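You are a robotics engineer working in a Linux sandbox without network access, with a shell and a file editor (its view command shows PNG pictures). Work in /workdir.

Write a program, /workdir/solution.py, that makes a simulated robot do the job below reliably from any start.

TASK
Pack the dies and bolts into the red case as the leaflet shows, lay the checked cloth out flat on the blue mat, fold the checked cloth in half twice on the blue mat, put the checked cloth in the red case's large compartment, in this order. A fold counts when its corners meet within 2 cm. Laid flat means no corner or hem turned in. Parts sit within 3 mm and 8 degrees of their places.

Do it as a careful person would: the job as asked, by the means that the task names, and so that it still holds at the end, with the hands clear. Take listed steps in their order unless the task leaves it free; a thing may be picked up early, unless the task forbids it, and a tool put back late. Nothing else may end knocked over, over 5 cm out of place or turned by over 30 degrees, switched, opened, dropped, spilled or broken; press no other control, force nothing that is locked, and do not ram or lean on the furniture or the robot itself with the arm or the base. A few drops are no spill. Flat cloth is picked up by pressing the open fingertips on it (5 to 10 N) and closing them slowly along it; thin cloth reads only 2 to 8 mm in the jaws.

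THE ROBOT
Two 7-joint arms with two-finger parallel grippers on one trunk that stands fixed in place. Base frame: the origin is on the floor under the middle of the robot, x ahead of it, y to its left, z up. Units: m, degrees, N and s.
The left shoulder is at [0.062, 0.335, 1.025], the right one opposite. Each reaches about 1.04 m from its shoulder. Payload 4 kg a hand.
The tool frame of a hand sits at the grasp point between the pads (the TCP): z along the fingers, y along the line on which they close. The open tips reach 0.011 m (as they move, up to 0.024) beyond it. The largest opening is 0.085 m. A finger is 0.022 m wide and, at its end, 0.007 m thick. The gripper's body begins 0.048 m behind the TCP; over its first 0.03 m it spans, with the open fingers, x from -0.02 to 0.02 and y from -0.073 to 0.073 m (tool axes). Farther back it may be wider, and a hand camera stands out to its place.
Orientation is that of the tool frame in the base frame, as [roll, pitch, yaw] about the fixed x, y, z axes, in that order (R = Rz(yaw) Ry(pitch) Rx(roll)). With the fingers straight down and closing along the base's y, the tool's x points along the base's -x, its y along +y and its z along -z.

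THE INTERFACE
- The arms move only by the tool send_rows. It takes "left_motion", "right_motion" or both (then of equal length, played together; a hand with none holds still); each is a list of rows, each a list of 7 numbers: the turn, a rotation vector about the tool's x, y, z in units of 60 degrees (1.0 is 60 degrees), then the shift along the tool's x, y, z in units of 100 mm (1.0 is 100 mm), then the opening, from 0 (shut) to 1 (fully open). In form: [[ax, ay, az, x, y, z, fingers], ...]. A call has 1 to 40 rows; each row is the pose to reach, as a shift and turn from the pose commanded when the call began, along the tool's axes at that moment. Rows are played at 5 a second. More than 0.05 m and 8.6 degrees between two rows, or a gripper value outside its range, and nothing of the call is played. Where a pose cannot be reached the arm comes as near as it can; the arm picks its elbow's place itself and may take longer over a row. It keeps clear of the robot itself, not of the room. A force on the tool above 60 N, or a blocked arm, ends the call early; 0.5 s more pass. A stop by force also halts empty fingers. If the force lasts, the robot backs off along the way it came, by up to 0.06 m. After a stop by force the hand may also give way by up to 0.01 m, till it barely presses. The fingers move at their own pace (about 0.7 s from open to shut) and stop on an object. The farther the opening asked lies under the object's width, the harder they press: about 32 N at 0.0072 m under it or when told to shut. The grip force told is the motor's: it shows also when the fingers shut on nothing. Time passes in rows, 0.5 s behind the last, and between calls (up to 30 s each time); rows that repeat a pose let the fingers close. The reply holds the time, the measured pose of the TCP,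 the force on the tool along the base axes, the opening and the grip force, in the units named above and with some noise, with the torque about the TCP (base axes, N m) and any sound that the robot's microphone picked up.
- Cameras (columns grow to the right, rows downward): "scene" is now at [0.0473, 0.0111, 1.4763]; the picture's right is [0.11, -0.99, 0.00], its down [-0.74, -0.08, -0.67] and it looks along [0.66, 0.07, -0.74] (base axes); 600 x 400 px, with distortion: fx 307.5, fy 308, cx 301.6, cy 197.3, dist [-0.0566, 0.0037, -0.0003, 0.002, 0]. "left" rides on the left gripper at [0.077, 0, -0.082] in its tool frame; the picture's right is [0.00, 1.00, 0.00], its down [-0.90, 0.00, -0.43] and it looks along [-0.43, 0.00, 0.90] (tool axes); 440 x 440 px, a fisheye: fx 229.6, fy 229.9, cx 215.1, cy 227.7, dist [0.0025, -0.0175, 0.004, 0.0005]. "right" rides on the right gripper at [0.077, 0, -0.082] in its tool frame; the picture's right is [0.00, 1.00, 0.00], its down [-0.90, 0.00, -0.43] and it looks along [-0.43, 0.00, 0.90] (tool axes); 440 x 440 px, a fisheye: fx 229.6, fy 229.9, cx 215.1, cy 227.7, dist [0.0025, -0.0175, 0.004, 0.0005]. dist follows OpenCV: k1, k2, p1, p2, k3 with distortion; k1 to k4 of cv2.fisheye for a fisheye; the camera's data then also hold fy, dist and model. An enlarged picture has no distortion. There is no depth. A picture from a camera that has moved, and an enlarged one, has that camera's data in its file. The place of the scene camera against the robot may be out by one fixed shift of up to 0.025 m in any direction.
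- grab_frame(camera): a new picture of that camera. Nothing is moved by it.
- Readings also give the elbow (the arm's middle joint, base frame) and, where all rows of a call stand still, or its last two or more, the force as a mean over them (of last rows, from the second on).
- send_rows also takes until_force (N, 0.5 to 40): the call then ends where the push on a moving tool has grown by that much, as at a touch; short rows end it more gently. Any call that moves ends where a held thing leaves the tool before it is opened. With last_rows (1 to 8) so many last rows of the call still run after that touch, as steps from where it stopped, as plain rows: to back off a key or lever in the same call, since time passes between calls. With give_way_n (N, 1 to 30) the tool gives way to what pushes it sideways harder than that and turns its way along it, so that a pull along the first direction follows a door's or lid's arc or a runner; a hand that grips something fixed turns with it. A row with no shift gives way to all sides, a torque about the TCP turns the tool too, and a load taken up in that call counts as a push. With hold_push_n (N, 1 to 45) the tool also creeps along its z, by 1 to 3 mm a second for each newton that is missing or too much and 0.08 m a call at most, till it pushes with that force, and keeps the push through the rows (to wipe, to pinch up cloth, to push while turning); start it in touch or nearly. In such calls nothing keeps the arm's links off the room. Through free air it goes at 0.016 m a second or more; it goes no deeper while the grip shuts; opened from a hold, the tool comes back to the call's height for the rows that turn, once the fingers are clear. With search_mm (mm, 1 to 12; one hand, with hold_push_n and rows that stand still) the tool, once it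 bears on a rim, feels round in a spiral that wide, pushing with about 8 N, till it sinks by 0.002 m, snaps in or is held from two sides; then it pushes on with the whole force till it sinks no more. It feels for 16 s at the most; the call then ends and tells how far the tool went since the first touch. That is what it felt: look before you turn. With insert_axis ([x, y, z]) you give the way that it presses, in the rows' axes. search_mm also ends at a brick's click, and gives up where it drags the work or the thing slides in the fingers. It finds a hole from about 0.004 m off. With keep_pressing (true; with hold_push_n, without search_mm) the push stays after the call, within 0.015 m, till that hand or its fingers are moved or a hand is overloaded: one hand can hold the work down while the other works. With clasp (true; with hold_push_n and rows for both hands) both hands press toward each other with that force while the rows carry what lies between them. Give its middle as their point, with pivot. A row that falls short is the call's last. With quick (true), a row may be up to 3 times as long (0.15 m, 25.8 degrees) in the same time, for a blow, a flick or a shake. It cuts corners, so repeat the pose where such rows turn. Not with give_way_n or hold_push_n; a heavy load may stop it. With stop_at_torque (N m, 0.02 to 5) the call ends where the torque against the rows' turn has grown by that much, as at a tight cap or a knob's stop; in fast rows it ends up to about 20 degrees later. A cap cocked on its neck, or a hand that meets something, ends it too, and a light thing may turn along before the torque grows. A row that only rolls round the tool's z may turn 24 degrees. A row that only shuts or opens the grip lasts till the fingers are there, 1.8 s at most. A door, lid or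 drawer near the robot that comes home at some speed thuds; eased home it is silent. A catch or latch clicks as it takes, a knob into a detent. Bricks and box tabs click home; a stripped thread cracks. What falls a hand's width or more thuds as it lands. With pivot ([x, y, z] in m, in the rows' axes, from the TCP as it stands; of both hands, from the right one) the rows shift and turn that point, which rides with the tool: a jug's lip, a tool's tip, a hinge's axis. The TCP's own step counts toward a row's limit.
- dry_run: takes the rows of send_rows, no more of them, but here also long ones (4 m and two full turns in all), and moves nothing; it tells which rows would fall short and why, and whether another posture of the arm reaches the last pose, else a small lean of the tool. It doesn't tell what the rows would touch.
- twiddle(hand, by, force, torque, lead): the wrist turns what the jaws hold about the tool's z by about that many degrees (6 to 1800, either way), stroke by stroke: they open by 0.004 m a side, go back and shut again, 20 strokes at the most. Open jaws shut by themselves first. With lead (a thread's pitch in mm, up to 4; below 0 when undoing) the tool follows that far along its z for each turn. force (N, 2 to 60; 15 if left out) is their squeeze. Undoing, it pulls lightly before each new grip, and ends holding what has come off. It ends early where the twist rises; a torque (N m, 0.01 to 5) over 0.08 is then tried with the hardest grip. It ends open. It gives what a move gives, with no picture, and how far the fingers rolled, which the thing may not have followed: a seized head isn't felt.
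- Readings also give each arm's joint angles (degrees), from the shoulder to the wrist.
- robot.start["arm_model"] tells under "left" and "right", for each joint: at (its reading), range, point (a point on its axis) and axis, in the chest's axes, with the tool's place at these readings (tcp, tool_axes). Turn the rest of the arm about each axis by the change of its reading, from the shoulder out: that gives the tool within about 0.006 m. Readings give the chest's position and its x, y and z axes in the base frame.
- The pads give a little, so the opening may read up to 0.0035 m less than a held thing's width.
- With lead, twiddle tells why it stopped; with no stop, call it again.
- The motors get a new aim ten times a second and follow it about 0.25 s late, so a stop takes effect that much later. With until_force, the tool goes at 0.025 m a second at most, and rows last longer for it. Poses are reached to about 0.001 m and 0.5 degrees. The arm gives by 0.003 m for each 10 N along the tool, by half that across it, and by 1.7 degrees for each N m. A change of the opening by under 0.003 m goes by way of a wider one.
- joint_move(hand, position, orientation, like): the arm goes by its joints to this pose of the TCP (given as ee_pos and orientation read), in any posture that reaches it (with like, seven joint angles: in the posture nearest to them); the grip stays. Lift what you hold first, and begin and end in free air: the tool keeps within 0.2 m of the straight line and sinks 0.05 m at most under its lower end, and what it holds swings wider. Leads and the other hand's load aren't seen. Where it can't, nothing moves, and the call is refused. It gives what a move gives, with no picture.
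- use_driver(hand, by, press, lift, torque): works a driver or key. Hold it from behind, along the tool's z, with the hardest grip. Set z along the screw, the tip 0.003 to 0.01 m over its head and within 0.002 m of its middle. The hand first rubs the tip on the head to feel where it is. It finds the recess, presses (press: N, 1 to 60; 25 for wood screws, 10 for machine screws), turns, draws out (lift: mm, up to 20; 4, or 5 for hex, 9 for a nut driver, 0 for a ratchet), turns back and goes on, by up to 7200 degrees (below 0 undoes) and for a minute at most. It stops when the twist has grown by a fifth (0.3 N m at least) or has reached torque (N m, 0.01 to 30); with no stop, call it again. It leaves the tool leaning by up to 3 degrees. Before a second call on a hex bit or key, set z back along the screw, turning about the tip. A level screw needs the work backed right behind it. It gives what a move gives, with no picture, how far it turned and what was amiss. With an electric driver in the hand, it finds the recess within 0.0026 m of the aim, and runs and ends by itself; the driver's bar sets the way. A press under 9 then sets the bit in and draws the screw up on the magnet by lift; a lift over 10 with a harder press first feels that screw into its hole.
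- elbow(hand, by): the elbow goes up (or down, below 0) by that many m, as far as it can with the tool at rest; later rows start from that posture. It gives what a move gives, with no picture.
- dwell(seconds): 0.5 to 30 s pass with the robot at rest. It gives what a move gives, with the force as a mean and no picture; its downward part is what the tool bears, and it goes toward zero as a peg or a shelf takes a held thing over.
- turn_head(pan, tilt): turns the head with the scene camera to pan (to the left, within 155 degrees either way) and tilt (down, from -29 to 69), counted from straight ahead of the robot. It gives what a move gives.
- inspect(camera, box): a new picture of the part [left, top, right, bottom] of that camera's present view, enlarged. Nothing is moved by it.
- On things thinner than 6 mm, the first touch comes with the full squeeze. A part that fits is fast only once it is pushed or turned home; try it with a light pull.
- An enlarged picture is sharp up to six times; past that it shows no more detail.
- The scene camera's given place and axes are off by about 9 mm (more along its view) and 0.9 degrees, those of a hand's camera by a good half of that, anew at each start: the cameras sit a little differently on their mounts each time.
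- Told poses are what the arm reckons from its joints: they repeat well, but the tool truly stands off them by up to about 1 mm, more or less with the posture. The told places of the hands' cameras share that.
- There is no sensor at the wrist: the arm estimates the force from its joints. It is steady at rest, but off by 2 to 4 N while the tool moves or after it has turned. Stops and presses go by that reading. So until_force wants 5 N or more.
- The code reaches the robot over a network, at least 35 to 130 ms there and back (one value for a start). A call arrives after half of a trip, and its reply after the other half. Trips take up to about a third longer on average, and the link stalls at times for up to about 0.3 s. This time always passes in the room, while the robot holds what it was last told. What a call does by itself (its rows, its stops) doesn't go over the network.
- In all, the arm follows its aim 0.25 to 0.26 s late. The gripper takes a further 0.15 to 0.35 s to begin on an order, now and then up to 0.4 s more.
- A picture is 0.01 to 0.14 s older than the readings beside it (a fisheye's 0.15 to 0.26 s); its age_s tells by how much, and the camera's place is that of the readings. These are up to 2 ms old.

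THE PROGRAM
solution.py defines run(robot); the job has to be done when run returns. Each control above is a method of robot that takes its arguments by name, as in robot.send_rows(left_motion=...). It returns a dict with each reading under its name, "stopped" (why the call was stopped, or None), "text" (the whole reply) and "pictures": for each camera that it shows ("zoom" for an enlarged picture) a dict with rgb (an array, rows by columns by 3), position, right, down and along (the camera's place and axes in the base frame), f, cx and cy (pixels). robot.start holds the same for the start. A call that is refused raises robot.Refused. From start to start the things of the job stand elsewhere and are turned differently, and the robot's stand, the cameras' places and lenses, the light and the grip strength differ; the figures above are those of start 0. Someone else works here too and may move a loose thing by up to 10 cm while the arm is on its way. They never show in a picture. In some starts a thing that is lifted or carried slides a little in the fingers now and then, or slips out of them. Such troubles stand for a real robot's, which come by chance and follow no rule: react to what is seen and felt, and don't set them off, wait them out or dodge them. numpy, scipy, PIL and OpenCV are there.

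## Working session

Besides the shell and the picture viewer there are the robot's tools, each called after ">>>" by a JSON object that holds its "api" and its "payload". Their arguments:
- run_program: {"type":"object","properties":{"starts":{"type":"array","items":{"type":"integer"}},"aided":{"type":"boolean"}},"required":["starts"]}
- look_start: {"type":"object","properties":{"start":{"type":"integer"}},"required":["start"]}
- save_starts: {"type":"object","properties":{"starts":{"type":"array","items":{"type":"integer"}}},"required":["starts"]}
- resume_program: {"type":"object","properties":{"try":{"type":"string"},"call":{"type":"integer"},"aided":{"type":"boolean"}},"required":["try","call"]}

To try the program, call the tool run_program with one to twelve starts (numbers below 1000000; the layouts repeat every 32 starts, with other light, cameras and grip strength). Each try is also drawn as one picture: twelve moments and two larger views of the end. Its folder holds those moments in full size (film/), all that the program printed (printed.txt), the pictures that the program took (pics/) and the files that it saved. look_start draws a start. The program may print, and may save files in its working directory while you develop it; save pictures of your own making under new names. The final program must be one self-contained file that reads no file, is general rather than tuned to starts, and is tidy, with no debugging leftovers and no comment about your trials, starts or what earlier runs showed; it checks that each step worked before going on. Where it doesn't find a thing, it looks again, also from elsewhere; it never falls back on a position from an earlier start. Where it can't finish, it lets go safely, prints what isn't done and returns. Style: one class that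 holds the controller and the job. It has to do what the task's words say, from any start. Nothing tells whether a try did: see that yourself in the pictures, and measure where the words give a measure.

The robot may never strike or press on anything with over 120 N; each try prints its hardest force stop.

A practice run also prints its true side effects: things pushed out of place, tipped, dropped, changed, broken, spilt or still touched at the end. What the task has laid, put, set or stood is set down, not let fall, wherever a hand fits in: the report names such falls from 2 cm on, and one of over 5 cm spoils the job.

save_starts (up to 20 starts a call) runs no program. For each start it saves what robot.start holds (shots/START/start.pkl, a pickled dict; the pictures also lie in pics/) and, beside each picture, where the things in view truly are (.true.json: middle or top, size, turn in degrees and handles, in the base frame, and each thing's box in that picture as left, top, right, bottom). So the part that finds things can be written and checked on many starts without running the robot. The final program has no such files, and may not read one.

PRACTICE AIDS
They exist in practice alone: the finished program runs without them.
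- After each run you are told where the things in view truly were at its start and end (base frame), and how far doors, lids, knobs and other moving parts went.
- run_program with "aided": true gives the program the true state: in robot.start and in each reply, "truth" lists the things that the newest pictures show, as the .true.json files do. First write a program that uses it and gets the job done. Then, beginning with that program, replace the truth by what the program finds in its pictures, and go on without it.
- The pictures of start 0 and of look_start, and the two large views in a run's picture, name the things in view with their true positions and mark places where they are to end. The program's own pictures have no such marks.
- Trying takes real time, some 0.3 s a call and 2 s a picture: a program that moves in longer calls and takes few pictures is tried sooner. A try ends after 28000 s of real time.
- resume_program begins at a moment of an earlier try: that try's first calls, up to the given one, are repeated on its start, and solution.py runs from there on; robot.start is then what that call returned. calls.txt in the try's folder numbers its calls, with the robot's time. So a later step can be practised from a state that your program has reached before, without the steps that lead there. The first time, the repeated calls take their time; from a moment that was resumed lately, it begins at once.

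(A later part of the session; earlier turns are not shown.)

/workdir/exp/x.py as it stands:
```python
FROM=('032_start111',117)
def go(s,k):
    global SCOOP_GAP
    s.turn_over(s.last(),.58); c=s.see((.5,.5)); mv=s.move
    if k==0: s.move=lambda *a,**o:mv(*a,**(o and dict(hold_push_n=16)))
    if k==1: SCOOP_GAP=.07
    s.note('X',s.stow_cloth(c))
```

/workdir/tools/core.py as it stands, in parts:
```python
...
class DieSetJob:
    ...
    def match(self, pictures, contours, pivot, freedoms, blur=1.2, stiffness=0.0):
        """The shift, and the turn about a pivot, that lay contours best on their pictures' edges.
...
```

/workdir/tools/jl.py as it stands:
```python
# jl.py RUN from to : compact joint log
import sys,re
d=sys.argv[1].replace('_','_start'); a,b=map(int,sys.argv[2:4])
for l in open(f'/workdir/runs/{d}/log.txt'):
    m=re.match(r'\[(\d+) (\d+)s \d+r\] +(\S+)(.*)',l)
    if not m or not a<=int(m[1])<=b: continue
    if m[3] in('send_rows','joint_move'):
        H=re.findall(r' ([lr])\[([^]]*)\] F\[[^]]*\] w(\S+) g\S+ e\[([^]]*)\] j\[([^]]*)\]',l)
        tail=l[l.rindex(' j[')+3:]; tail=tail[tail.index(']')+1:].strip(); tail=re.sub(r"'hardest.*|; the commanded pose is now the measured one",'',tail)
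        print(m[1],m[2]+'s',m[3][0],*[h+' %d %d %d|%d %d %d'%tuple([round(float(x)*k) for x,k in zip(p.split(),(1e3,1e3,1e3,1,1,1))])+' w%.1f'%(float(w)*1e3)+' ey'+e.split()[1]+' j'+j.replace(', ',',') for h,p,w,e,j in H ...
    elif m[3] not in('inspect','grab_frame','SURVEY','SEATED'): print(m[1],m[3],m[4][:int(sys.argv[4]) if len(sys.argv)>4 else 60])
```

```bash
cd /workdir; wc -l exp/e*.py exp/f*.py exp/g*.py exp/x.py | tr '\n' ' '; echo; grep -n "def \|\"\"\"" exp/40_cloth_031.py.txt | sed -n '/fold/,$p' | cut -c1-170 | tail -22; cat exp/f1.py | cut -c1-200 | head -60
```

```text
   24 exp/e1.py    28 exp/e10.py     8 exp/e11.py    14 exp/e12.py     3 exp/e13.py    36 exp/e2.py    35 exp/e3.py    26 exp/e4.py    18 exp/e5.py    15 exp/e6.py    20 exp/e7.py    19 exp/e8.py    15 exp/e9.py    22 exp/eb.py    96 exp/f1.py     9 exp/f2.py    36 exp/g0.py    56 exp/g1.py    28 exp/g2.py    27 exp/g3.py     7 exp/x.py   542 total 
440:        Where two layers lie open, the fingers' lowest edge has to be on the very rim."""
446:    def plan_fold(self, ends, place, heading, open_end):
447:        """How the left and the right hand take the ends of a crease and lay it toward a heading."""
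462:    def fold(self, creases, heading, open_end=None):
463:        """Lifts the cloth at both ends of the handiest crease, so that its halves hang side by
464:        side, and lays it down with the crease toward the heading.  Returns it as seen then."""
481:    def bare_lower_layer(self, edge, inward):
482:        """Slides the upper layer back from the open edge, so that a pinch there takes the lower."""
489:    def pat(self, spot, height):
490:        """Presses the stacked corners down: they tend to stand up."""
495:    def is_folded(self, cloth, size):
498:    def fold_twice(self, cloth):
499:        """Folds the flat cloth in half twice; returns it as seen, or None where a fold went wrong."""
516:    def scoop_choices(self, hand, spot, heading, end):
517:        """Poses with one fingertip on the folded cloth and the other on the mat before its crease."""
523:    def is_stowed(self):
524:        """Whether the cloth lies folded in the compartment, with the walls bare all round."""
535:    def stow_cloth(self, cloth):
536:        """Takes the folded cloth by its crease and draws it over the case's wall into the
537:        compartment; True if it then lies there as it should."""
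558:    def put_cloth_away(self):
559:        """Spreads, folds and stows the cloth; where a step goes wrong, it is spread out again."""
def fold1(s,c,gap=.03,roll=0,sg=1,end=-.02):
    cr=[k for k in s.creases_of(c) if abs(k[0,1]-k[1,1])>.15][0]; L,R=sorted(cr,key=lambda p:-p[1]); b=bearing(L-R)
    P={'left':s.at((*L,MAT_TOP),b-180,12,0,gap),'right':s.at((*R,MAT_TOP),b,12,0,gap)}
    s.pinch(P); sp=s.span()-.002; m=(L+R)/2
    two=lambda x,z,r:{'left':s.at((x,sp/2,z),-90,8,r),'right':s.at((x,-sp/2,z),90,8,-r)}
    s.thru(two(m[0],.16,10),step=.025); s.hang()
    s.thru(*[two(q[0],q[2]+.002,r) for q,r in zip(s.trailing(np.array([end,0]),90-90*sg,.12,.03),(0,0,0,roll,roll))],step=.025); s.hang()
    P={h:changed(s.pose(h),gap=.014) for h in HANDS}
    s.move({h:[changed(p,(.005*sg,0,0))]*3+[changed(p,(.03*sg,0,.002)),changed(p,(.03*sg,0,.04))] for h,p in P.items()},.012)
    return s.see()
def fold2(s,c,gap=.034,back=.014,inset=.005,mp=12,mi=.009):
    K=s.four_corners(c); a,b=(K[1]+K[2])/2,(K[0]+K[3])/2; u=unit(b-a); hd=bearing(u)
    line=a+np.linspace(-.2,1.2,500)[:,None]*(b-a); a,b=line[on_map(c.depth,line)>.0005][[0,-1]]
    if back: s.rub({'right':s.at((*(a+u*.008),MAT_TOP+.002),hd,40,0,gap)},{'right':u*back},n=4,step=.005); s.see()
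    s.pinch({'right':s.at((*(a+u*inset),MAT_TOP),hd,40,0,gap),'left':s.at((*(b-u*mi),MAT_TOP+.002),hd,mp,0,gap)})
    sp=s.span()-.002; m=(a+b)/2
    two=lambda y,z,r=0:{'left':s.at((m[0]+sp/2,y,z),0,mp,r),'right':s.at((m[0]-sp/2,y,z),0,36,r)}
    s.thru(two(m[1],.16),step=.02); s.hang(); s.peek([[-.15,.15,0],[-.15,-.15,0],[0,.15,.2],[0,-.15,.2]])
    s.thru(*[two(q[1],q[2]+.003) for q in s.trailing(np.array([0,-.06]),-90,.12,.03)],step=.025); s.hang()
    P={h:changed(s.pose(h),gap=.016) for h in HANDS}
    s.move({h:[changed(p,(0,-.005,0))]*3+[changed(p,(0,-.03,.002)),changed(p,(0,-.03,.04))] for h,p in P.items()},.012)
    return s.see()
def sweep_off(s,hands,hd,gap=.016,far=.03):
    P={h:changed(s.pose(h),gap=gap) for h in hands}; d=at_height(direction(hd),0)
    s.move({h:[changed(p,d*.005)]*3+[changed(p,d*far+UP*.002),changed(p,d*far+UP*.04)] for h,p in P.items()},.012)
def edge(c,a,b):
    line=a+np.linspace(-.2,1.2,500)[:,None]*(b-a); return line[on_map(c.depth,line)>.0005][[0,-1]]
def apex(s,c,gap=.034,mi=.009,mp=12,hd=-45,h='left',hang=.178):
    K=s.four_corners(c); a,b=edge(c,(K[1]+K[2])/2,(K[0]+K[3])/2); u=unit(b-a)
    s.pinch({h:s.at((*(b-u*mi),MAT_TOP+.002),bearing(u),mp,0,gap)})
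    s.thru({h:s.at((*(a+b)/2,hang+.035),bearing(u),0)},step=.02); s.hang()
    T=s.trailing(np.array([-.068,-.03])+.088*direction(hd),hd,hang,.04)
    s.thru({h:s.at(T[0],hd+90,0)},step=.02); s.hang(); s.peek([[-.2,.25,0],[-.2,0,0],[0,.25,.25],[0,0,.25]])
    s.thru(*[{h:s.at(q+UP*.003,hd+90,0)} for q in T[1:]],step=.025); s.hang()
    sweep_off(s,[h],hd); return s.see()
def pat(s,c):
    p=s.own()[:,:2].mean(0); u=unit(p-c.outline.mean(0))
    s.rub({'left':s.mid(p-u*.004,0,0,0.004)},{'left':u*.001},n=3); return s.see()
def stow(s,c,gap=.03,mi=.009,mp=12):
    K=s.four_corners(c); a,b=edge(c,(K[0]+K[1])/2,(K[2]+K[3])/2); u=unit(b-a); h='right'
    s.travel({'left':s.rest['left']})
    s.pinch({h:s.at((*(b-u*mi),MAT_TOP+.006),bearing(u),mp,0,gap)})
    s.move({h:[s.at(p,-90,0) for p in((-.068,-.14,.025),(-.068,-.19,.05),(-.068,-.28,.05),(-.068,-.35,.035),(-.068,-.366,.014))]},step=.025); s.hang()
    s.let_go([h])
    s.travel({h:s.viewpoint(h,np.array([-.068,-.305]),.1,.25)})
    s.enlarge(h,at_height(level_grid((-.068,-.305),.12,.04),0)); s.hang()
def deep(s,P,n,anchor=None):
    s.travel({h:changed(p,UP*.005) for h,p in P.items()},.08)
    for h,p in P.items():
        Q=changed(p,UP*.005); g=p[GAP]; ax=(-UP@tool_axes(p)).tolist()
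        ks=(1,1,1,1,1,1,1,*np.linspace(1,.008/g,int(g/.006)),.008/g)
        sh=np.zeros(3) if anchor is None else at_height(direction(anchor),0)*g/2
        s.move({h:[changed(Q,sh*(1-k0),gap=k*g) for k0,k in zip(ks,ks[1:])]},hold_push_n=n,insert_axis=ax)
        q=s.pose(h); s.move({h:[changed(q,gap=.016),changed(q,gap=.016),changed(q,gap=0),changed(q,gap=0)]})
def tent2(s,c,n=18,gap=.044):
    K=s.four_corners(c); a,b=edge(c,(K[1]+K[2])/2,(K[0]+K[3])/2); u=unit(b-a); hd=bearing(u)
    deep(s,{'right':s.at((*(a+u*.006),MAT_TOP+.002),hd,36,0,gap),'left':s.at((*(b-u*.018),MAT_TOP+.002),hd,12,0,gap)},n)
    sp=s.span(); m=(a+b)/2; s.note('SPAN',sp)
    two=lambda y,z,r=0:{'left':s.at((m[0]+sp/2,y,z),0,12,r),'right':s.at((m[0]-sp/2,y,z),0,36,0)}
    s.thru(two(m[1],.16),step=.02); s.hang()
```

```bash
cd /workdir/tools; cat > st.py <<'E'
import sys,re,glob,numpy as np,ast
for r in sys.argv[1:]:
 for d in sorted(glob.glob(f'/workdir/runs/{r}_*')):
    st=d.split('start')[1]; f=None; I=lambda v:','.join('%d'%x for x in v)
    for l in open(d+'/log.txt'):
        m=re.match(r'\[(\d+) (\d+)s (\d+)r\] +(\S*)(.*)',l)
        if not m: continue
        n,t,real,k,x=m.groups()
        if k=='STOW': f=n; C0=C; W=[]
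        if f and k=='SCOOP': sc=x
        if f and k=='send_rows': W+=[round(float(w)*1e3,1) for w in re.findall(r' w([\d.]+)',x) if float(w)<.02]
        if k=='CLOTH':
            C=np.array(ast.literal_eval(x[x.index('[['):x.index(']]')+2]))*1000
            if f:
                o=np.argsort(C0[:,2]); g=lambda C:np.linalg.norm(C[:,None]-C,axis=-1).max()
                print(r,st,f,n,sc,W,'before g%d'%g(C0),*[I(c-C0[o[0]]*(1,1,0)) for c in C0[o]],'after g%d'%g(C),*[I(c) for c in C[o]]); f=None
E
python3 st.py 051 052
```

```text
051 129 308 315  left 0 0 1 1 [5.1, 3.2, 3.2] before g22 0,0,3 -15,3,3 -8,5,4 -20,-3,13 after g24 -110,-360,5 -123,-358,9 -117,-358,11 -126,-365,23
051 131 334 341  right 0 0 1 1 [7.6, 4.0, 4.0] before g25 0,0,3 -8,8,4 -8,8,12 1,-8,21 after g13 -124,-364,4 -125,-361,5 -132,-368,12 -127,-374,9
051 133 290 297  right 0 0 1 1 [6.0, 6.0, 6.0] before g18 0,0,4 -6,-2,6 -15,-4,12 -14,-10,12 after g131 -152,-241,13 -113,-365,5 -133,-368,13 -131,-371,12
051 135 354 361  right 0 0 1 1 [3.6, 3.6, 3.6] before g13 0,0,3 3,-5,3 8,-10,7 6,-1,14 after g11 -129,-365,5 -127,-366,4 -124,-374,5 -130,-371,14
051 142 379 386  right 0 0 1 1 [10.0, 9.6, 9.6] before g15 0,0,3 2,4,7 -2,-8,13 -4,7,14 after g147 -164,-230,25 -129,-357,5 -133,-373,7 -134,-366,12
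051 144 503 510  right 0 0 1 1 [10.8, 10.8, 10.8] before g16 0,0,3 -5,1,4 -1,7,18 -3,-4,19 after g222 -116,-152,3 -128,-182,3 -125,-370,17 -130,-374,12
051 146 397 404  right 0 0 1 1 [4.4, 4.0, 4.0] before g13 0,0,9 -5,3,9 -4,-1,12 -5,-10,12 after g19 -111,-361,12 -124,-364,7 -119,-373,14 -120,-377,6
051 152 405 412  right 0 0 1 1 [3.5, 2.9, 2.9] before g12 0,0,4 -1,-8,6 3,-11,9 0,0,12 after g127 -155,-257,23 -120,-373,6 -124,-379,6 -131,-370,6
052 259 117 124  right 0 0 1 1 [2.7, 2.7, 2.7] before g20 0,0,3 7,-5,3 5,-10,6 7,-17,12 after g118 -124,-361,5 -157,-257,21 -127,-365,13 -120,-370,19
052 300 126 133  right 0 0 1 1 [3.2, 2.9, 2.9] before g19 0,0,3 -4,7,3 -5,8,4 -5,7,20 after g163 -136,-355,5 -147,-193,21 -131,-348,5 -137,-345,14
```

```bash
cd /workdir; sed -n 516,557p exp/40_cloth_031.py.txt; for r in 030_start50 031_start69 031_start71 031_start74 031_start84 031_start88 032_start108 032_start111 032_start115 032_start117 034_start111 042_start111 045_start111 046_start111 047_start111 048_start111; do echo "== $r"; grep -i -B9 -A1 "STOW" runs/$r/log.txt | grep -E "CLOTH|STOW|hold_push" | sed -E 's/F\[.*\] w/w/; s/ g[0-9.]+ e.*//' | cut -c1-170 | tail -3; done
```

```text
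    def scoop_choices(self, hand, spot, heading, end):
        """Poses with one fingertip on the folded cloth and the other on the mat before its crease."""
        pitches = np.array([10, -10, -15, -20, *range(15, 56, 5)])
        pitches = pitches[self.usable(hand, touching(end, 0, pitches, 0, 0))]
        poses = touching(at_height(spot, MAT_TOP), heading, pitches, 5, SCOOP_GAP)
        return self.cheapest(hand, poses, np.abs(pitches - 1)) if len(poses) else (poses, pitches)

    def is_stowed(self):
        """Whether the cloth lies folded in the compartment, with the walls bare all round."""
        middle, hand = self.in_case(COMPARTMENT)[:2], self.packer
        self.take_turn(hand, self.viewpoint(hand, middle, 0.13, 0.3, -self.outward(hand, middle)))
        picture = self.enlarge(hand, at_height(level_grid(middle, 0.13, 0.01), 0.01))
        floor = self.in_case(level_grid(COMPARTMENT, 0.087, 0.002), 0.008)
        covered = (redness(self.colours(picture, floor)) < 0.15).sum() * 0.002 ** 2
        walls = self.case_walls()[0][:, None] + at_height(level_grid((0, 0), 0.003, 0.001).reshape(-1, 2), 0)
        hidden = (redness(self.colours(picture, walls)) < 0.15).all(1).sum() * 0.002
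        self.note("STOWED", covered / CLOTH_SIDE ** 2, hidden)
        return 0.2 < covered / CLOTH_SIDE ** 2 < 0.32 and hidden < 0.01

    def stow_cloth(self, cloth):
        """Takes the folded cloth by its crease and draws it over the case's wall into the
        compartment; True if it then lies there as it should."""
        aheads, heights = (0.165, 0.115, 0.025, -0.025, -0.04), (0.025, 0.05, 0.05, 0.035, 0.014)
        for _ in range(4):
            trailing, crease = self.middle_lines(cloth)[0]
            spot = crease + (SCOOP_GAP / 2 - 0.008) * unit(trailing - crease)
            points = self.in_case(COMPARTMENT + np.outer(aheads, (0, 1)), heights)
            poses = self.handiest({
                hand: self.scoop_choices(hand, spot, bearing(crease - trailing) + 90, points[-1])
                for hand in HANDS})
            (hand, pose), = poses.items()
            if self.pinch(poses, trailing):
                self.lost_at = points[2, :2]
                self.go({hand: touching(points, self.case[3], pose[PITCH], np.zeros(5), 0)}, step=0.025)
                self.let_go([hand], 0.014, 0.018 * direction(self.case[3] - 90))
                return self.is_stowed()
            self.let_go([hand])
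            cloth = self.look_at_cloth()
            if not self.is_folded(cloth, (0.5, 0.5)):
                break
        return False

== 030_start50
[349 736s 2024r]   send_rows {'right_motion': 10, 'hold_push_n': 8} r[-0.0664 -0.0406  0.0299 -0.3395 10.5     4.5     0.    ] w0.0032
[354 745s 2080r] STOWED 0.24891420434318257 0.0
[354 745s 2080r] CLOTH 0 [[-0.131, -0.251, 0.01], [-0.13, -0.251, 0.005], [-0.128, -0.273, 0.01], [-0.123, -0.255, 0.015]] (0,)
== 031_start69
[306 757s 1975r]   send_rows {'right_motion': 10, 'hold_push_n': 8} r[-0.068  -0.0667  0.0285 -2.9316 -9.9     4.9     0.    ] w0.0025
[311 767s 2029r] STOWED 0.2686222855108579 0.0
[311 767s 2029r] CLOTH 0 [[-0.13, -0.268, 0.01], [-0.118, -0.256, 0.026], [-0.123, -0.235, 0.018], [-0.117, -0.241, 0.004]] (0,)
== 031_start71
[291 638s 1394r]   send_rows {'right_motion': 10, 'hold_push_n': 8} r[-0.0646 -0.0888  0.0292  2.6425 10.5     4.7     0.    ] w0.004
[296 647s 1449r] STOWED 0.2616731933072267 0.0
[296 647s 1449r] CLOTH 0 [[-0.133, -0.239, 0.009], [-0.124, -0.264, 0.005], [-0.131, -0.26, 0.01], [-0.124, -0.241, 0.022]] (0,)
== 031_start74
[357 760s 1576r]   send_rows {'right_motion': 10, 'hold_push_n': 8} r[ -0.0771  -0.1006   0.0294 -11.223    9.7      4.9      0.    ] w0.004
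[362 769s 1624r] STOWED 0.2660590957636169 0.0
[362 769s 1624r] CLOTH 0 [[-0.123, -0.249, 0.007], [-0.133, -0.286, 0.005], [-0.136, -0.286, 0.005], [-0.112, -0.265, 0.015]] (0,)
== 031_start84
[460 954s 1970r]   send_rows {'right_motion': 10, 'hold_push_n': 8} r[-0.0682 -0.0875  0.0295 -0.9031 10.3     5.1     0.    ] w0.0064
[465 963s 2026r] STOWED 0.2658882164471341 0.0
[465 963s 2026r] CLOTH 0 [[-0.144, -0.258, 0.006], [-0.129, -0.232, 0.013], [-0.131, -0.234, 0.012], [-0.125, -0.239, 0.005]] (0,)
== 031_start88
[503 1241s 2929r]   send_rows {'right_motion': 10, 'hold_push_n': 8} r[-0.0685 -0.1015  0.0288 -6.1166 10.3     5.2     0.    ] w0.0027
[508 1250s 2973r] STOWED 0.27642577429690274 0.0
[508 1250s 2973r] CLOTH 0 [[-0.143, -0.272, 0.022], [-0.118, -0.246, 0.008], [-0.124, -0.239, 0.008], [-0.134, -0.235, 0.011]] (0,)
== 032_start108
[204 573s 1647r] STOWED 0.26435030259878955 0.0
[204 573s 1647r] CLOTH 0 [[-0.112, -0.232, 0.005], [-0.113, -0.232, 0.005], [-0.123, -0.231, 0.012], [-0.124, -0.251, 0.01]] (0,)
== 032_start111
[312 902s 2619r] STOWED 0.29755784976860084 0.23
[312 902s 2619r] CLOTH 0 [[-0.078, -0.182, 0.001], [-0.127, -0.378, 0.005], [-0.098, -0.41, 0.043], [-0.2, -0.193, 0.007]] (0,)
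== 032_start115
[217 660s 1950r] STOWED 0.25574937700249195 0.0
[217 660s 1950r] CLOTH 0 [[-0.107, -0.389, 0.006], [-0.113, -0.391, 0.007], [-0.122, -0.391, 0.012], [-0.088, -0.366, 0.009]] (0,)
== 032_start117
[259 750s 2091r] STOWED 0.2623567105731577 0.0
[259 750s 2091r] CLOTH 0 [[-0.115, -0.393, 0.005], [-0.097, -0.393, 0.022], [-0.124, -0.392, 0.005], [-0.118, -0.386, 0.008]] (0,)
== 034_start111
== 042_start111
[20 396s 149r] STOWED 0.26828052687789244 0.09
[20 396s 149r] CLOTH 0 [[-0.13, -0.361, 0.005], [-0.163, -0.218, 0.025], [-0.116, -0.376, 0.028], [-0.128, -0.363, 0.006]] (0,)
== 045_start111
[20 388s 129r] STOWED 0.23871840512637943 0.0
[20 388s 129r] CLOTH 0 [[-0.126, -0.363, 0.005], [-0.128, -0.362, 0.01], [-0.127, -0.361, 0.009], [-0.128, -0.363, 0.005]] (0,)
== 046_start111
[20 390s 118r] STOWED 0.25284442862228546 0.0
[20 390s 118r] CLOTH 0 [[-0.131, -0.352, 0.005], [-0.084, -0.251, 0.01], [-0.122, -0.356, 0.01], [-0.132, -0.352, 0.005]] (0,)
== 047_start111
[20 388s 128r] STOWED 0.25928088287646844 0.0
[20 388s 128r] CLOTH 0 [[-0.13, -0.357, 0.005], [-0.129, -0.369, 0.008], [-0.123, -0.375, 0.005], [-0.131, -0.357, 0.005]] (0,)
== 048_start111
[20 388s 106r] STOWED 0.262812388750445 0.0
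[20 388s 106r] CLOTH 0 [[-0.126, -0.357, 0.005], [-0.131, -0.364, 0.015], [-0.117, -0.373, 0.005], [-0.127, -0.358, 0.005]] (0,)
```

```bash
cd /workdir; for f in "def pinch" "def let_go" "def iron" "def turn_over" "def stroke"; do diff <(awk -v f="$f" 'index($0,f"("){p=1;print;next} p&&/^    def /{exit} p' runs/051_start128/solution.py) <(awk -v f="$f" 'index($0,f"("){p=1;print;next} p&&/^    def /{exit} p' src/40_cloth.py); done; grep -n "def touching" -B22 -A16 src/05_helpers.py | cut -d- -f2-; cd tools; python3 jl.py 051_142 363 368 110;  python3 jl.py 052_262 77 82 110; python3 jl.py 051_142 380 384 110; python3 jl.py 052_259 118 122 110
```

```text
10c10
<             gaps = pose[GAP] * np.array([1, 1, 1, 1, 1, 0.8, 0.6, 0.4, 0.2, 0, 0])
---
>             gaps = np.interp(range(11), (4, 9), (pose[GAP], self.nip))
8,9c8,9
<         points = edge + HEM * ahead + np.outer(shares, goal - edge - 2 * HEM * ahead - (0.002, 0))
<         hand, way = self.plan_scoop(edge, bearing(ahead), at_height(points, heights), leans)
---
>         points = edge + HEM * ahead + np.outer(shares, goal - edge - 2 * HEM * ahead + (0.001, 0))
>         hand, way = self.plan_scoop(edge, bearing(ahead), 2.5, at_height(points, heights), leans)

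def disc(radius):
    return cv2.getStructuringElement(cv2.MORPH_ELLIPSE, (2 * radius + 1, 2 * radius + 1))


def largest_patch(mask):
    """The largest connected part of a mask."""
    labels, count = ndimage.label(mask)
    return labels == 1 + np.argmax(np.bincount(labels.ravel())[1:]) if count else mask > 0


def level_grid(centre, half, step):
    """Level points that cover a rectangle: x grows along the rows' index, y along the columns'."""
    spans = [np.arange(-h, h + step / 2, step) for h in np.broadcast_to(half, 2)]
    return np.stack(np.meshgrid(*spans, indexing="ij"), axis=-1) + np.asarray(centre)[:2]


def on_map(image, points):
    """The values of a map of the mat at level points; zero off the mat."""
    return np.nan_to_num(sample(image, ((points + MAP_HALF) / MAP_STEP)[..., ::-1]))


122:def touching(points, headings, pitches, rolls, gap):
    """Rows of poses with the fingertips' middle over the points, their lowest edge at that height."""
    poses = np.column_stack(np.broadcast_arrays(0, 0, 0, headings, pitches, rolls, gap)).astype(float)
    axes = tool_axes(poses)
    poses[:, :3] = points - axes[:, :, 2] * tip_reach(gap)
    poses[:, Z] += np.abs(axes[:, 2, :2]) @ (0.01, gap / 2 + 0.007)
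    return poses


def fingertips(pose):
    """The point under the fingertips' middle, at the height of their lowest edge."""
    return pose[:3] - touching(np.zeros(3), *pose[HEADING:])[0, :3]

363 822s s l -74 111 29|0 0 -2 w52.0 ey0.2 j12,54,-4,76,1,50,-15 r -313 -510 200|0 0 0 w85.2 ey-0.44 j-29,13,-10,113,3,54,17 
364 825s s l -71 87 28|0 0 -2 w2.8 ey0.19 j15,54,-4,74,1,51,-18 
365 826s s l -74 83 30|0 0 -2 w2.4 ey0.19 j15,54,-4,74,1,52,-18 
365 PINCH  True [0.0024]
366 829s s l -79 -94 38|0 4 14 w2.4 ey0.01 j41,70,6,38,8,78,-41 
367 831s s l -79 -128 78|0 4 14 w16.4 ey0. j43,73,6,22,8,91,-41 
367 IRON  4
368 834s s l -95 -84 36|-35 0 0 w5.2 ey0.09 j30,61,-7,56,7,63,-2 r -314 -510 200|0 0 0 w85.2 ey-0.44 j-29,13,-10,114,3,54,18 
77 228s s l -78 111 28|1 0 -2 w52.4 ey0.2 j13,53,-4,77,2,50,-17 r -302 -511 200|0 0 0 w85.3 ey-0.47 j-40,16,-25,112,8,54,12 
78 231s s l -74 86 28|1 1 -3 w3.1 ey0.19 j15,54,-4,75,1,50,-19 
79 232s s l -78 84 31|1 0 -3 w2.7 ey0.19 j15,54,-4,75,1,51,-19 
79 PINCH  True [0.0027]
80 235s s l -78 -100 38|1 9 14 w2.7 ey0.01 j44,67,8,44,10,72,-46 
81 237s s l -78 -135 78|1 9 14 w16.7 ey-0. j45,70,8,30,9,84,-45 
81 IRON  4
82 240s s l -96 -88 37|-34 0 0 w6.1 ey0.09 j30,62,-8,55,7,64,-3 r -302 -513 199|0 0 0 w85.3 ey-0.47 j-40,16,-25,111,8,54,12 
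380 855s s l -313 274 199|0 0 0 w85.2 ey0.27 j4,10,5,117,-1,53,1 r -70 -106 30|2 0 3 w52.4 ey-0.29 j16,61,-20,62,17,59,-33 
381 859s s r -66 -82 28|2 0 2 w10.0 ey-0.27 j20,62,-19,58,17,61,-35 
382 860s s r -70 -80 30|2 0 2 w9.6 ey-0.27 j20,62,-19,58,17,61,-35 
382 PINCH  True [0.0096]
383 863s s r -67 -340 32|0 0 0 w9.6 ey-0.42 j-5,54,-19,78,19,51,-18 
384 866s s r -67 -340 73|0 0 0 w39.6 ey-0.42 j-5,50,-19,77,18,56,-17 
118 350s s l -580 286 200|0 0 0 w84.7 ey0.24 j24,9,-8,118,2,53,12 r -70 -110 30|-4 0 6 w52.4 ey-0.21 j-33,36,-7,121,-3,21,-20 
119 353s s r -66 -86 28|-5 0 6 w2.7 ey-0.18 j-28,37,-6,120,-4,21,-23 
120 354s s r -68 -82 34|-4 0 6 w2.7 ey-0.19 j-28,36,-6,120,-4,22,-23 
120 PINCH  True [0.0027]
121 358s s r -67 -340 34|0 0 0 w2.7 ey-0.32 j-61,35,-3,122,4,24,10 
122 360s s r -67 -340 75|0 0 0 w32.6 ey-0.32 j-62,29,-4,120,4,31,10 
```

```bash
cd /workdir; cat exp/g1.py | cut -c1-230; for d in runs/03[3-9]_* runs/04[0-8]_*; do echo "${d#runs/}: $(tail -4 $d/solution.py | grep -v -e except -e 'def run' -e resume | tr -s ' ' | tr '\n' ' ' | cut -c1-170) => $(grep hold_push $d/log.txt | sed -E 's/.*hold_push_n.: ([0-9]+).*[lr]\[ *[-0-9.]+ +[-0-9.]+ +([-0-9.]+) +[-0-9.]+ +([-0-9.]+) +([-0-9.]+) .* w([0-9.]+).*/\1N z\2 p\3 r\4 w\5;/' | tr '\n' ' ')"; done
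```

```text
class E(C):
    REAL=2700; CAP=1500; direct=False; LAST=1500
    def plan_fold(self,ends,end,open_end):
        if open_end is None or not self.direct: return super().plan_fold(ends,end,open_end)
        chord=bearing(ends[0]-ends[1]); turn=wrap(-chord,180)
        M=self.trailing(np.array([-.068,-.07]),-90,.12,.04); M[-1,2]=end[2]
        st=self.abreast(M,chord+turn,length(ends[0]-ends[1])-.03)
        if np.isinf(self.strain([at_height(ends,0),*st])): return np.inf,None,st,turn
        poses,cost=self.pair_up({h:self.crease_choices(h,e,i,np.array_equal(e,open_end)) for h,e,i in zip(HANDS,ends,(chord+180,chord))})
        if poses: cost+=self.plan_carry(poses,st,turn)[1]
        return cost,poses,st,turn
    def bare_lower_layer(self,edge,inward):
        if self.direct: self.pat(edge+turned((.012,-.12),inward),.002)
        super().bare_lower_layer(edge,inward); self.note('BARED'); self.look_at_cloth()
    def hoist(self,poses,over,goal,turn,span,lean=None):
        r=super().hoist(poses,over,goal,turn,span,lean)
        if lean is None and span<.15: self.peek([goal+(0,.13,.03),goal+(-.05,-.13,-.17)])
        return r
    def clamp(self,c):
        a,b=self.middle_lines(c)[0 if self.direct else 1]; u=unit(b-a); gap=.04; ch={}
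        for h in HANDS:
            sg,pt=combinations((1,-1),(0,-12,12,24,36,48)).T
            P=touching(at_height(b-.008*u,.004),bearing(u)+90*sg,pt,8*sg,gap)
            ch[h]=self.cheapest(h,P,np.abs(pt)+.1*np.abs(wrap(P[:,3]-self.outward(h,b)))+500*(h!=self.packer))
        poses=self.handiest(ch); (h,p),=poses.items()
        self.travel({**self.rest,h:p},.09); self.hang('over')
        q=touching(at_height(b-.008*u,.010),p[3:4],p[4],0,0)[0]
        self.move({h:[changed(p,gap=.028),changed((p+q)/2,gap=.016),q,q]}); self.hang('clamp')
        return h,q,bearing(u)
    def shift(self,c,real):
        h,q,hd=self.clamp(c); self.note('FOLD shift',h,q)
        if self.direct:
            pts=self.in_case(COMPARTMENT+np.outer((.165,.115,.025,-.03,-.045),(0,1)),(.025,.05,.05,.035,.014)) if real else fingertips(q)+np.array([(0,-.03,.035),(0,-.06,.02),(0,-.075,0)]); to=-90
        else:
            pts=np.array([(*q[:2],.16),*self.over_edge(np.array([-.015,0,.012]),.12)]); to=0
            if real: pts[1:]=self.in_case(COMPARTMENT+np.outer((-.12,-.115,-.03,.03,.048),(1,0)),(.16,.125,.06,.035,.014))
        self.carry({h:q},[[p] for p in pts[:2]],[0,wrap(to-hd)])
        if not self.direct: self.peek([pts[1]+(0,.13,.03),pts[1]+(-.05,-.13,-.17)])
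        self.carry({h:q},[[p] for p in pts[2:]],wrap(to-hd),step=.025)
        self.let_go([h],.014,.012*direction(to))
        return self.is_stowed() if real else self.look_at_cloth()
def run(robot):
    s=E(robot); v=int(robot.start['pictures']['scene']['f']*10)
    try:
        s.begin()
        for k in range(9):
            try:
                s.direct=(v+k)%3==0; c=s.spread_cloth(); s.note('VAR','direct' if s.direct else 'edge')
                c=s.fold_twice(c); real=time.time()-s.t0>s.LAST
                if c:
                    c=s.shift(c,real)
                    if real: break
                c=c or s.look_at_cloth()
                if c.area<.03: s.unfold(c,np.eye(2)[0 if s.direct else 1])
            except RuntimeError as e: s.note('TROUBLE',e); s.retreat()
    except Exception: s.note(traceback.format_exc()); print('EXC')
033_start111:  c=s.last(); K=s.four_corners(c); P={}  for h,i,(d,gap,pitch) in zip(HANDS,(1,2),[((.016,.062,0),(.024,.08,12))][k]):  u=direction(-45 if h=='left' else 45); P[h]=s.at((* => 8N z0.0234 p11.9 r0. w0.0596; 8N z0.0284 p12.6 r-0.2 w0.0044; 
034_start111:  FROM=('032_start111',117) def go(s,k):  c=fold2(s,s.last()); gaps(s,'fold'); stow(s,c); gaps(s,'stow')  => 
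035_start111:  c=s.last(); K=s.four_corners(c); P={}; V=[((.024,.08,12),(.022,.08,0)),((.023,.07,30),(.023,.07,30)),((.005,.056,-18),(.032,.085,12))][k]; s.note('X',V)  for h,i,(d,gap, => 8N z0.0196 p0.2 r-0.2 w0.068; 8N z0.0267 p0.4 r0. w0.0044; 
036_start111:  c=s.last(); K=s.four_corners(c); P={}; V=[((.024,.08,12),(.022,.08,0)),((.023,.07,30),(.023,.07,30)),((.005,.056,-18),(.032,.085,12))][k]; s.note('X',V)  for h,i,(d,gap, => 8N z0.0263 p30. r0. w0.0484; 8N z0.0289 p30.7 r-0.2 w0.002; 
037_start111:  c=s.last(); K=s.four_corners(c); P={}; V=[((.024,.08,12),(.022,.08,0)),((.023,.07,30),(.023,.07,30)),((.005,.056,-18),(.032,.085,12))][k]; s.note('X',V)  for h,i,(d,gap, => 8N z0.0205 p11.8 r0. w0.0708; 8N z0.0247 p12.2 r0. w0.0616; 8N z0.0287 p12.6 r0. w0.0104; 8N z0.0286 p12.2 r0. w0.0088; 
038_start111: def go(s,k):  c=s.last(); gaps(s,'start')  c=[scoopfold,cornerfold][k](s,c)  stow(s,c)  => 8N z0.0283 p0.4 r3. w0.0024; 
039_start111: def go(s,k):  c=s.last(); gaps(s,'start')  c=[scoopfold,cornerfold][k](s,c)  stow(s,c)  => 8N z0.0277 p0.3 r0.2 w0.0024; 8N z0.0239 p-0.1 r0. w0.0444; 8N z0.0259 p0.2 r0. w0.0; 
040_start111: FROM=('032_start111',117) def go(s,k):  c=s.last()  c=scoopfold(s,c,**[{},dict(gap=.032,short=.015,roll=4)][k])  => 8N z0.0277 p0.3 r2.3 w0.0024; 
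041_start111: FROM=('032_start111',117) def go(s,k):  c=s.last()  c=scoopfold(s,c,**[{},dict(gap=.032,short=.015,roll=4)][k])  => 8N z0.027 p0.4 r3.7 w0.0027; 
042_start111:  FROM=('032_start111',117) def go(s,k):  s.turn_over(s.last()); c=s.see((.5,.5)); gaps(s,'seen'); s.note('X',s.stow_cloth(c)); gaps(s,'end')  => 8N z0.0302 p18.6 r-2.3 w0.0024; 6N z0.017 p-0.3 r-0.1 w0.0853; 8N z0.0285 p0.5 r2.9 w0.0048; 
043_start111:  s.shut(P,V[2],S,step=.0104); s.lift(HANDS,.012); s.rel('shut')  for h in HANDS: s.close(h,.05)  s.move({h:[changed(s.pose(h),at_height(S[h],.06))]*2 for h in HANDS},.02) => 8N z0.0295 p18.7 r3.1 w0.0027; 
044_start111:  s.shut(P,V[2],S,step=.0104); s.lift(HANDS,.012); s.rel('shut')  for h in HANDS: s.close(h,.05)  s.move({h:[changed(s.pose(h),at_height(S[h],.06))]*2 for h in HANDS},.02) => 8N z0.0283 p0.3 r-0.4 w0.0027; 
045_start111:  FROM=('032_start111',117) def go(s,k):  s.turn_over(s.last(),(.5,.3)[k]); c=s.see((.5,.5)); gaps(s,'seen'); s.note('X',s.stow_cloth(c)); gaps(s,'end')  => 8N z0.0271 p0.2 r-2.8 w0.0032; 6N z0.0303 p-0.2 r0.1 w0.008; 8N z0.0284 p0.4 r3. w0.0064; 
046_start111:  FROM=('032_start111',117) def go(s,k):  s.turn_over(s.last(),(.5,.3)[k]); c=s.see((.5,.5)); gaps(s,'seen'); s.note('X',s.stow_cloth(c)); gaps(s,'end')  => 8N z0.027 p0.2 r-3.1 w0.0052; 6N z0.0285 p0.1 r-0.1 w0.008; 8N z0.0286 p0.4 r3.1 w0.0064; 
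047_start111:  FROM=('032_start111',117) def go(s,k):  s.turn_over(s.last(),(.6,.72)[k]); c=s.see((.5,.5)); gaps(s,'seen'); s.note('X',s.stow_cloth(c)); gaps(s,'end')  => 8N z0.0272 p-0.1 r-2.7 w0.0048; 6N z0.029 p-0.1 r0.1 w0.0076; 8N z0.0283 p0.1 r3. w0.0052; 
048_start111:  FROM=('032_start111',117) def go(s,k):  s.turn_over(s.last(),(.6,.72)[k]); c=s.see((.5,.5)); gaps(s,'seen'); s.note('X',s.stow_cloth(c)); gaps(s,'end')  => 8N z0.0271 p-0. r-2.7 w0.0027; 6N z0.029 p0.1 r0.3 w0.008; 8N z0.0284 p0.5 r3.1 w0.006; 
```

```bash
cd /workdir/tools; cat > t42.py <<'E'
import sys,re,glob,numpy as np,ast
I=lambda v:','.join('%d'%x for x in v); g=lambda C:np.linalg.norm(C[:,None]-C,axis=-1).max()
for r in ('030','031','032'):
 for d in sorted(glob.glob(f'/workdir/runs/{r}_*')):
    H=[];f=0
    for l in open(d+'/log.txt'):
        if 'STOWED' in l: f=1
        if ' CLOTH' in l:
            C=np.array(ast.literal_eval(l[l.index('[['):l.index(']]')+2]))*1000; n=l[1:l.index(' ')]
            if f:
                n0,C0=H[-1];o=np.argsort(C0[:,2]); print(d[-12:],n0,n,'g%d'%g(C0),*[I(c-C0[o[0]]*(1,1,0)) for c in C0[o]],'-> g%d'%g(C),*[I(c-C[o[0]]*(1,1,0)) for c in C[o]]); f=0
            H.append((n,C))
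E
python3 t42.py
```

```text
/030_start50 338 354 g37 0,0,3 30,-23,3 2,1,7 3,-5,8 -> g22 0,0,10 1,0,5 8,-4,15 3,-22,10
/031_start69 295 311 g26 0,0,3 -13,21,3 -7,24,12 -9,21,12 -> g34 0,0,4 -6,6,18 -1,-15,26 -13,-27,10
/031_start71 280 296 g30 0,0,3 14,-22,4 4,-4,7 2,5,10 -> g28 0,0,9 9,-25,5 2,-21,10 9,-2,22
/031_start74 346 362 g44 0,0,3 -3,0,3 11,35,4 28,32,6 -> g39 0,0,5 -3,0,5 10,37,7 21,21,15
/031_start84 449 465 g21 0,0,3 4,8,3 6,1,3 12,-12,3 -> g30 0,0,6 15,26,13 13,24,12 19,19,5
/031_start88 492 508 g27 0,0,4 8,-13,4 16,-22,10 4,-5,28 -> g40 0,0,11 10,-4,8 16,-11,8 -9,-37,22
032_start108 197 204 g17 0,0,3 -2,3,3 -15,9,6 -7,4,6 -> g23 0,0,5 -1,0,5 -11,1,12 -12,-19,10
032_start111 304 312 g37 0,0,3 16,2,3 -9,11,3 -18,16,11 -> g242 0,0,1 -49,-196,5 -122,-11,7 -20,-228,43
032_start115 209 217 g17 0,0,4 -14,5,4 -17,-2,4 -7,-2,5 -> g42 0,0,6 -6,-2,7 -15,-2,12 19,23,9
032_start117 251 259 g16 0,0,3 -6,3,3 -2,16,5 -10,9,9 -> g31 0,0,8 -6,-6,5 3,-7,5 21,-7,22
```

```bash
cd /workdir/tools; python3 cn.py 052 259 262 277 281 | cut -c1-900; python3 ws.py 051 | cut -c1-260 | head -44
```

```text
259 S64/175:84[5 7 . .] y-64:91[. . . .] x-27:95[6 5 . .] y-15:95[5 . . .] S96/190:95[. . . .] x-15:97[. . 7 .] y+45:98[. . . .] F1=14
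  
262 E-58/206:93[. . 2^ 2^] x-37:95[. . 2^ 2^] x+44:95[. . 3^ .] F1=20
   E0/154:81[. . 3^ .] y-55:91[. . 4^ .] y+57:87[. . 3^ .] E-5/179:87[. 4 2^ .] y-36:90[. . 3^ .] y+55:89[. 12 3^ .] E95/200:88[. . . .] x-40:95[. . . .] y+28:94[. . . .]
277 E32/174:90[. . . 25^] y+36:94[. . . 25^] y+14:94[. . . 26^] E-2/227:96[. . . 5^] F1=9
   B-44/182:95[. . 3^ .] F1=12
  
281 E-82/154:78[16 . . .] E-83/203:84[. . 6 31] x+15:85[. . 7 31] x-68:92[. . 14 .] y+43:94[. . . .] x+37:93[. . . 20] E-93/200:85[. . 6 .] y-32:83[. . 14 16] y+79:89[. . 14 11] y-54:86[. . 15 20] y+73:90[. . . 14] E3/192:87[. . 9 17] y+32:89[. . 10 10] x-35:90[. . 9 .] E-94/199:95[. . . .] F1=6
  
128: [467s 974r] - T33 L59 L89 sy91 sy94 i93 sx98 sy97 i97 L87 sy94 sy95(26) i95(26) sx94 L91 sy94(24) sy94(19) i95(18) sy96(14) 
   F1#357 g30(14) F2#365 g48(11) top-13,-22 g41(11) top-10,-3 g41 L25 L39 L61 L69 L64 L78 L miss 77 L74 L66 L82 sy84 sx95 i i96 sy96 sx98 i i96 L [1330s 3917r]
129: [424s 918r] - T31 Lx42 Lx42 Lx43 Lx36 Lx74 Lx82 sx? sy89 sy95(14) sy97(10) 
   F1#283 g22(4) F2#291 g22(8) top-8,-3(8) STOW#308 top-2,0 g24 True [796s 2850r]
131: [336s 699r] 6 T34 Lx39 Lx89 sy96(12) 
   F1#198 g23(7) F2#206 g38(11) top-11,-3! g38 Lx miss 25 T40 Lx49 Lx miss 51 Lx73 Lx78 Lx87 sy94 sx? sy96 i94 Lx90 sy96(7) 
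   F1#307 g9(6) F2#316 slip g25(10) top-9,2(10) STOW#334 top-5,-4 g13 True [843s 2999r]
133: [300s 663r] - T37 Lx76 Lx84 sy89 sy89 sx92 sx88 Lx91 sx? sy96 sx? sy98(9) 
   F1#233 g11(17) g11 Lx95 sx? sy96(13) sy97(10) 
   F1#264 g15(12) F2#273 g18(6) top-10,8(6) STOW#290 g131 False g131 T33 Lx35 Lx72 Lx miss 68 Lx67 Lx74 Lx95 sy97 sy97 i98 sx? sy98 sx96 Lx93 sx? sy94(21) sy96(20) i97(18) sy98(17) sx? sy97(18) i97(17) Lx92 sx? sy97(17) 
   F1#453 g17(7) F2#462 [1182s 3901r]
135: [610s 1311r] 9 T31 T31 L45 L46 L86 sy90 sy97(10) 
   F1#318 g15(6) F2#327 g15(6) top-6,10 g15(6) top-6,9 g13(6) top-2,3(6) STOW#354 top-2,-1 g11 True [910s 2740r]
138: [507s 1130r] 28 L57 L91 sy97(17) sy97(13) sy98(12) 
   F1#283 g35(12) F2#291 g27(11) top-18,15 g25(13) top-18,8 g25 L slip 50 L miss 45 L58 L62 L86 sy94 sy95 i89 L91 sy97(14) sy95 i95 L86 sy92 sy95 i96(17) sy96(14) 
   F1#431 g36(17) g36 L50 L49 L38 L miss 38 L31 L37 L miss 37 L35 L [1309s 3904r]
142: [443s 991r] - T39 L58 L84 sx90 sx89 sy90 L91 sy91 sy93 i93 sx91 L87 sy90 sy94 i92 sx93 L91 sy96(11) 
   F1#353 g9(8) F2#362 g15(5) top-11,4(5) STOW#379 g147 False g147 T41 L77 L74 L miss 72 L69 L78 L miss 74 L72 L75 L84 sy94 sy93 i92 L84 sy92 sy92 sy95(19) sy [1284s 3901r]
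144: !HIT#240 !HIT#240 !HIT#241 !HIT#242 [654s 1341r] - T34 L !HIT#305 !HIT#305 <<an arm is held up(stopped in >> !HIT#306 !HIT#307 !HIT#308 !HIT#309 36 L57 L73 L76 L88 sy89 sx97(13) sy96(12) sx97 sy97(11) 
   F1#380 miss g232(57) g232 sx97(10) 
   F1#395 g11(6) F2#403 g18(9) top-15,9 g16(10) top-14,6 g16 L miss 25 T52 L73 L70 L95(16) sy97(9) 
   F1#470 g6(7) F2#481 g19(4) top-5,9 g16(4) top-3,6(4) STOW#503 g222 False g222 T23 L46 L92 sy97(9) 
   F1#547 g11(6) F2#555 [1440s 3916r]
146: [419s 910r] - T35 L46 L90 sy95(18) sy95(17) sx97(10) 
   F1#260 g23(14) F2#269 g189(47) g189 L slip 38 L76 L92 sy96 sy96 i97 sx97 sx98 i97 L91 sy94 sy97(13) 
   F1#366 g5(11) F2#375 g12(4) top-4,13 g13(5) top-4,5(5) STOW#397 top-8,1 g19 True [971s 3132r]
148:  [114s 133r]
152: [792s 1575r] 2 T32 L42 L83 sy92 sy93 i93 sx96(6) 
   F1#375 g8(7) F2#383 g16(5) top-7,10 g12(5) top-4,4(5) STOW#405 g127 False g127 T23 L48 L90 sy92 sy96(16) sx96(11) 
   F1#459 g5(6) F2#467 g26(13) top-15,-2! g26 T26 L33 L50 L67 L82 sy84 sy94(9) 
   F1#536 g11(9) F2#544 [1440s 3912r]
158: !HIT#224 !HIT#224 !HIT#226 [2179s 3901r]
```

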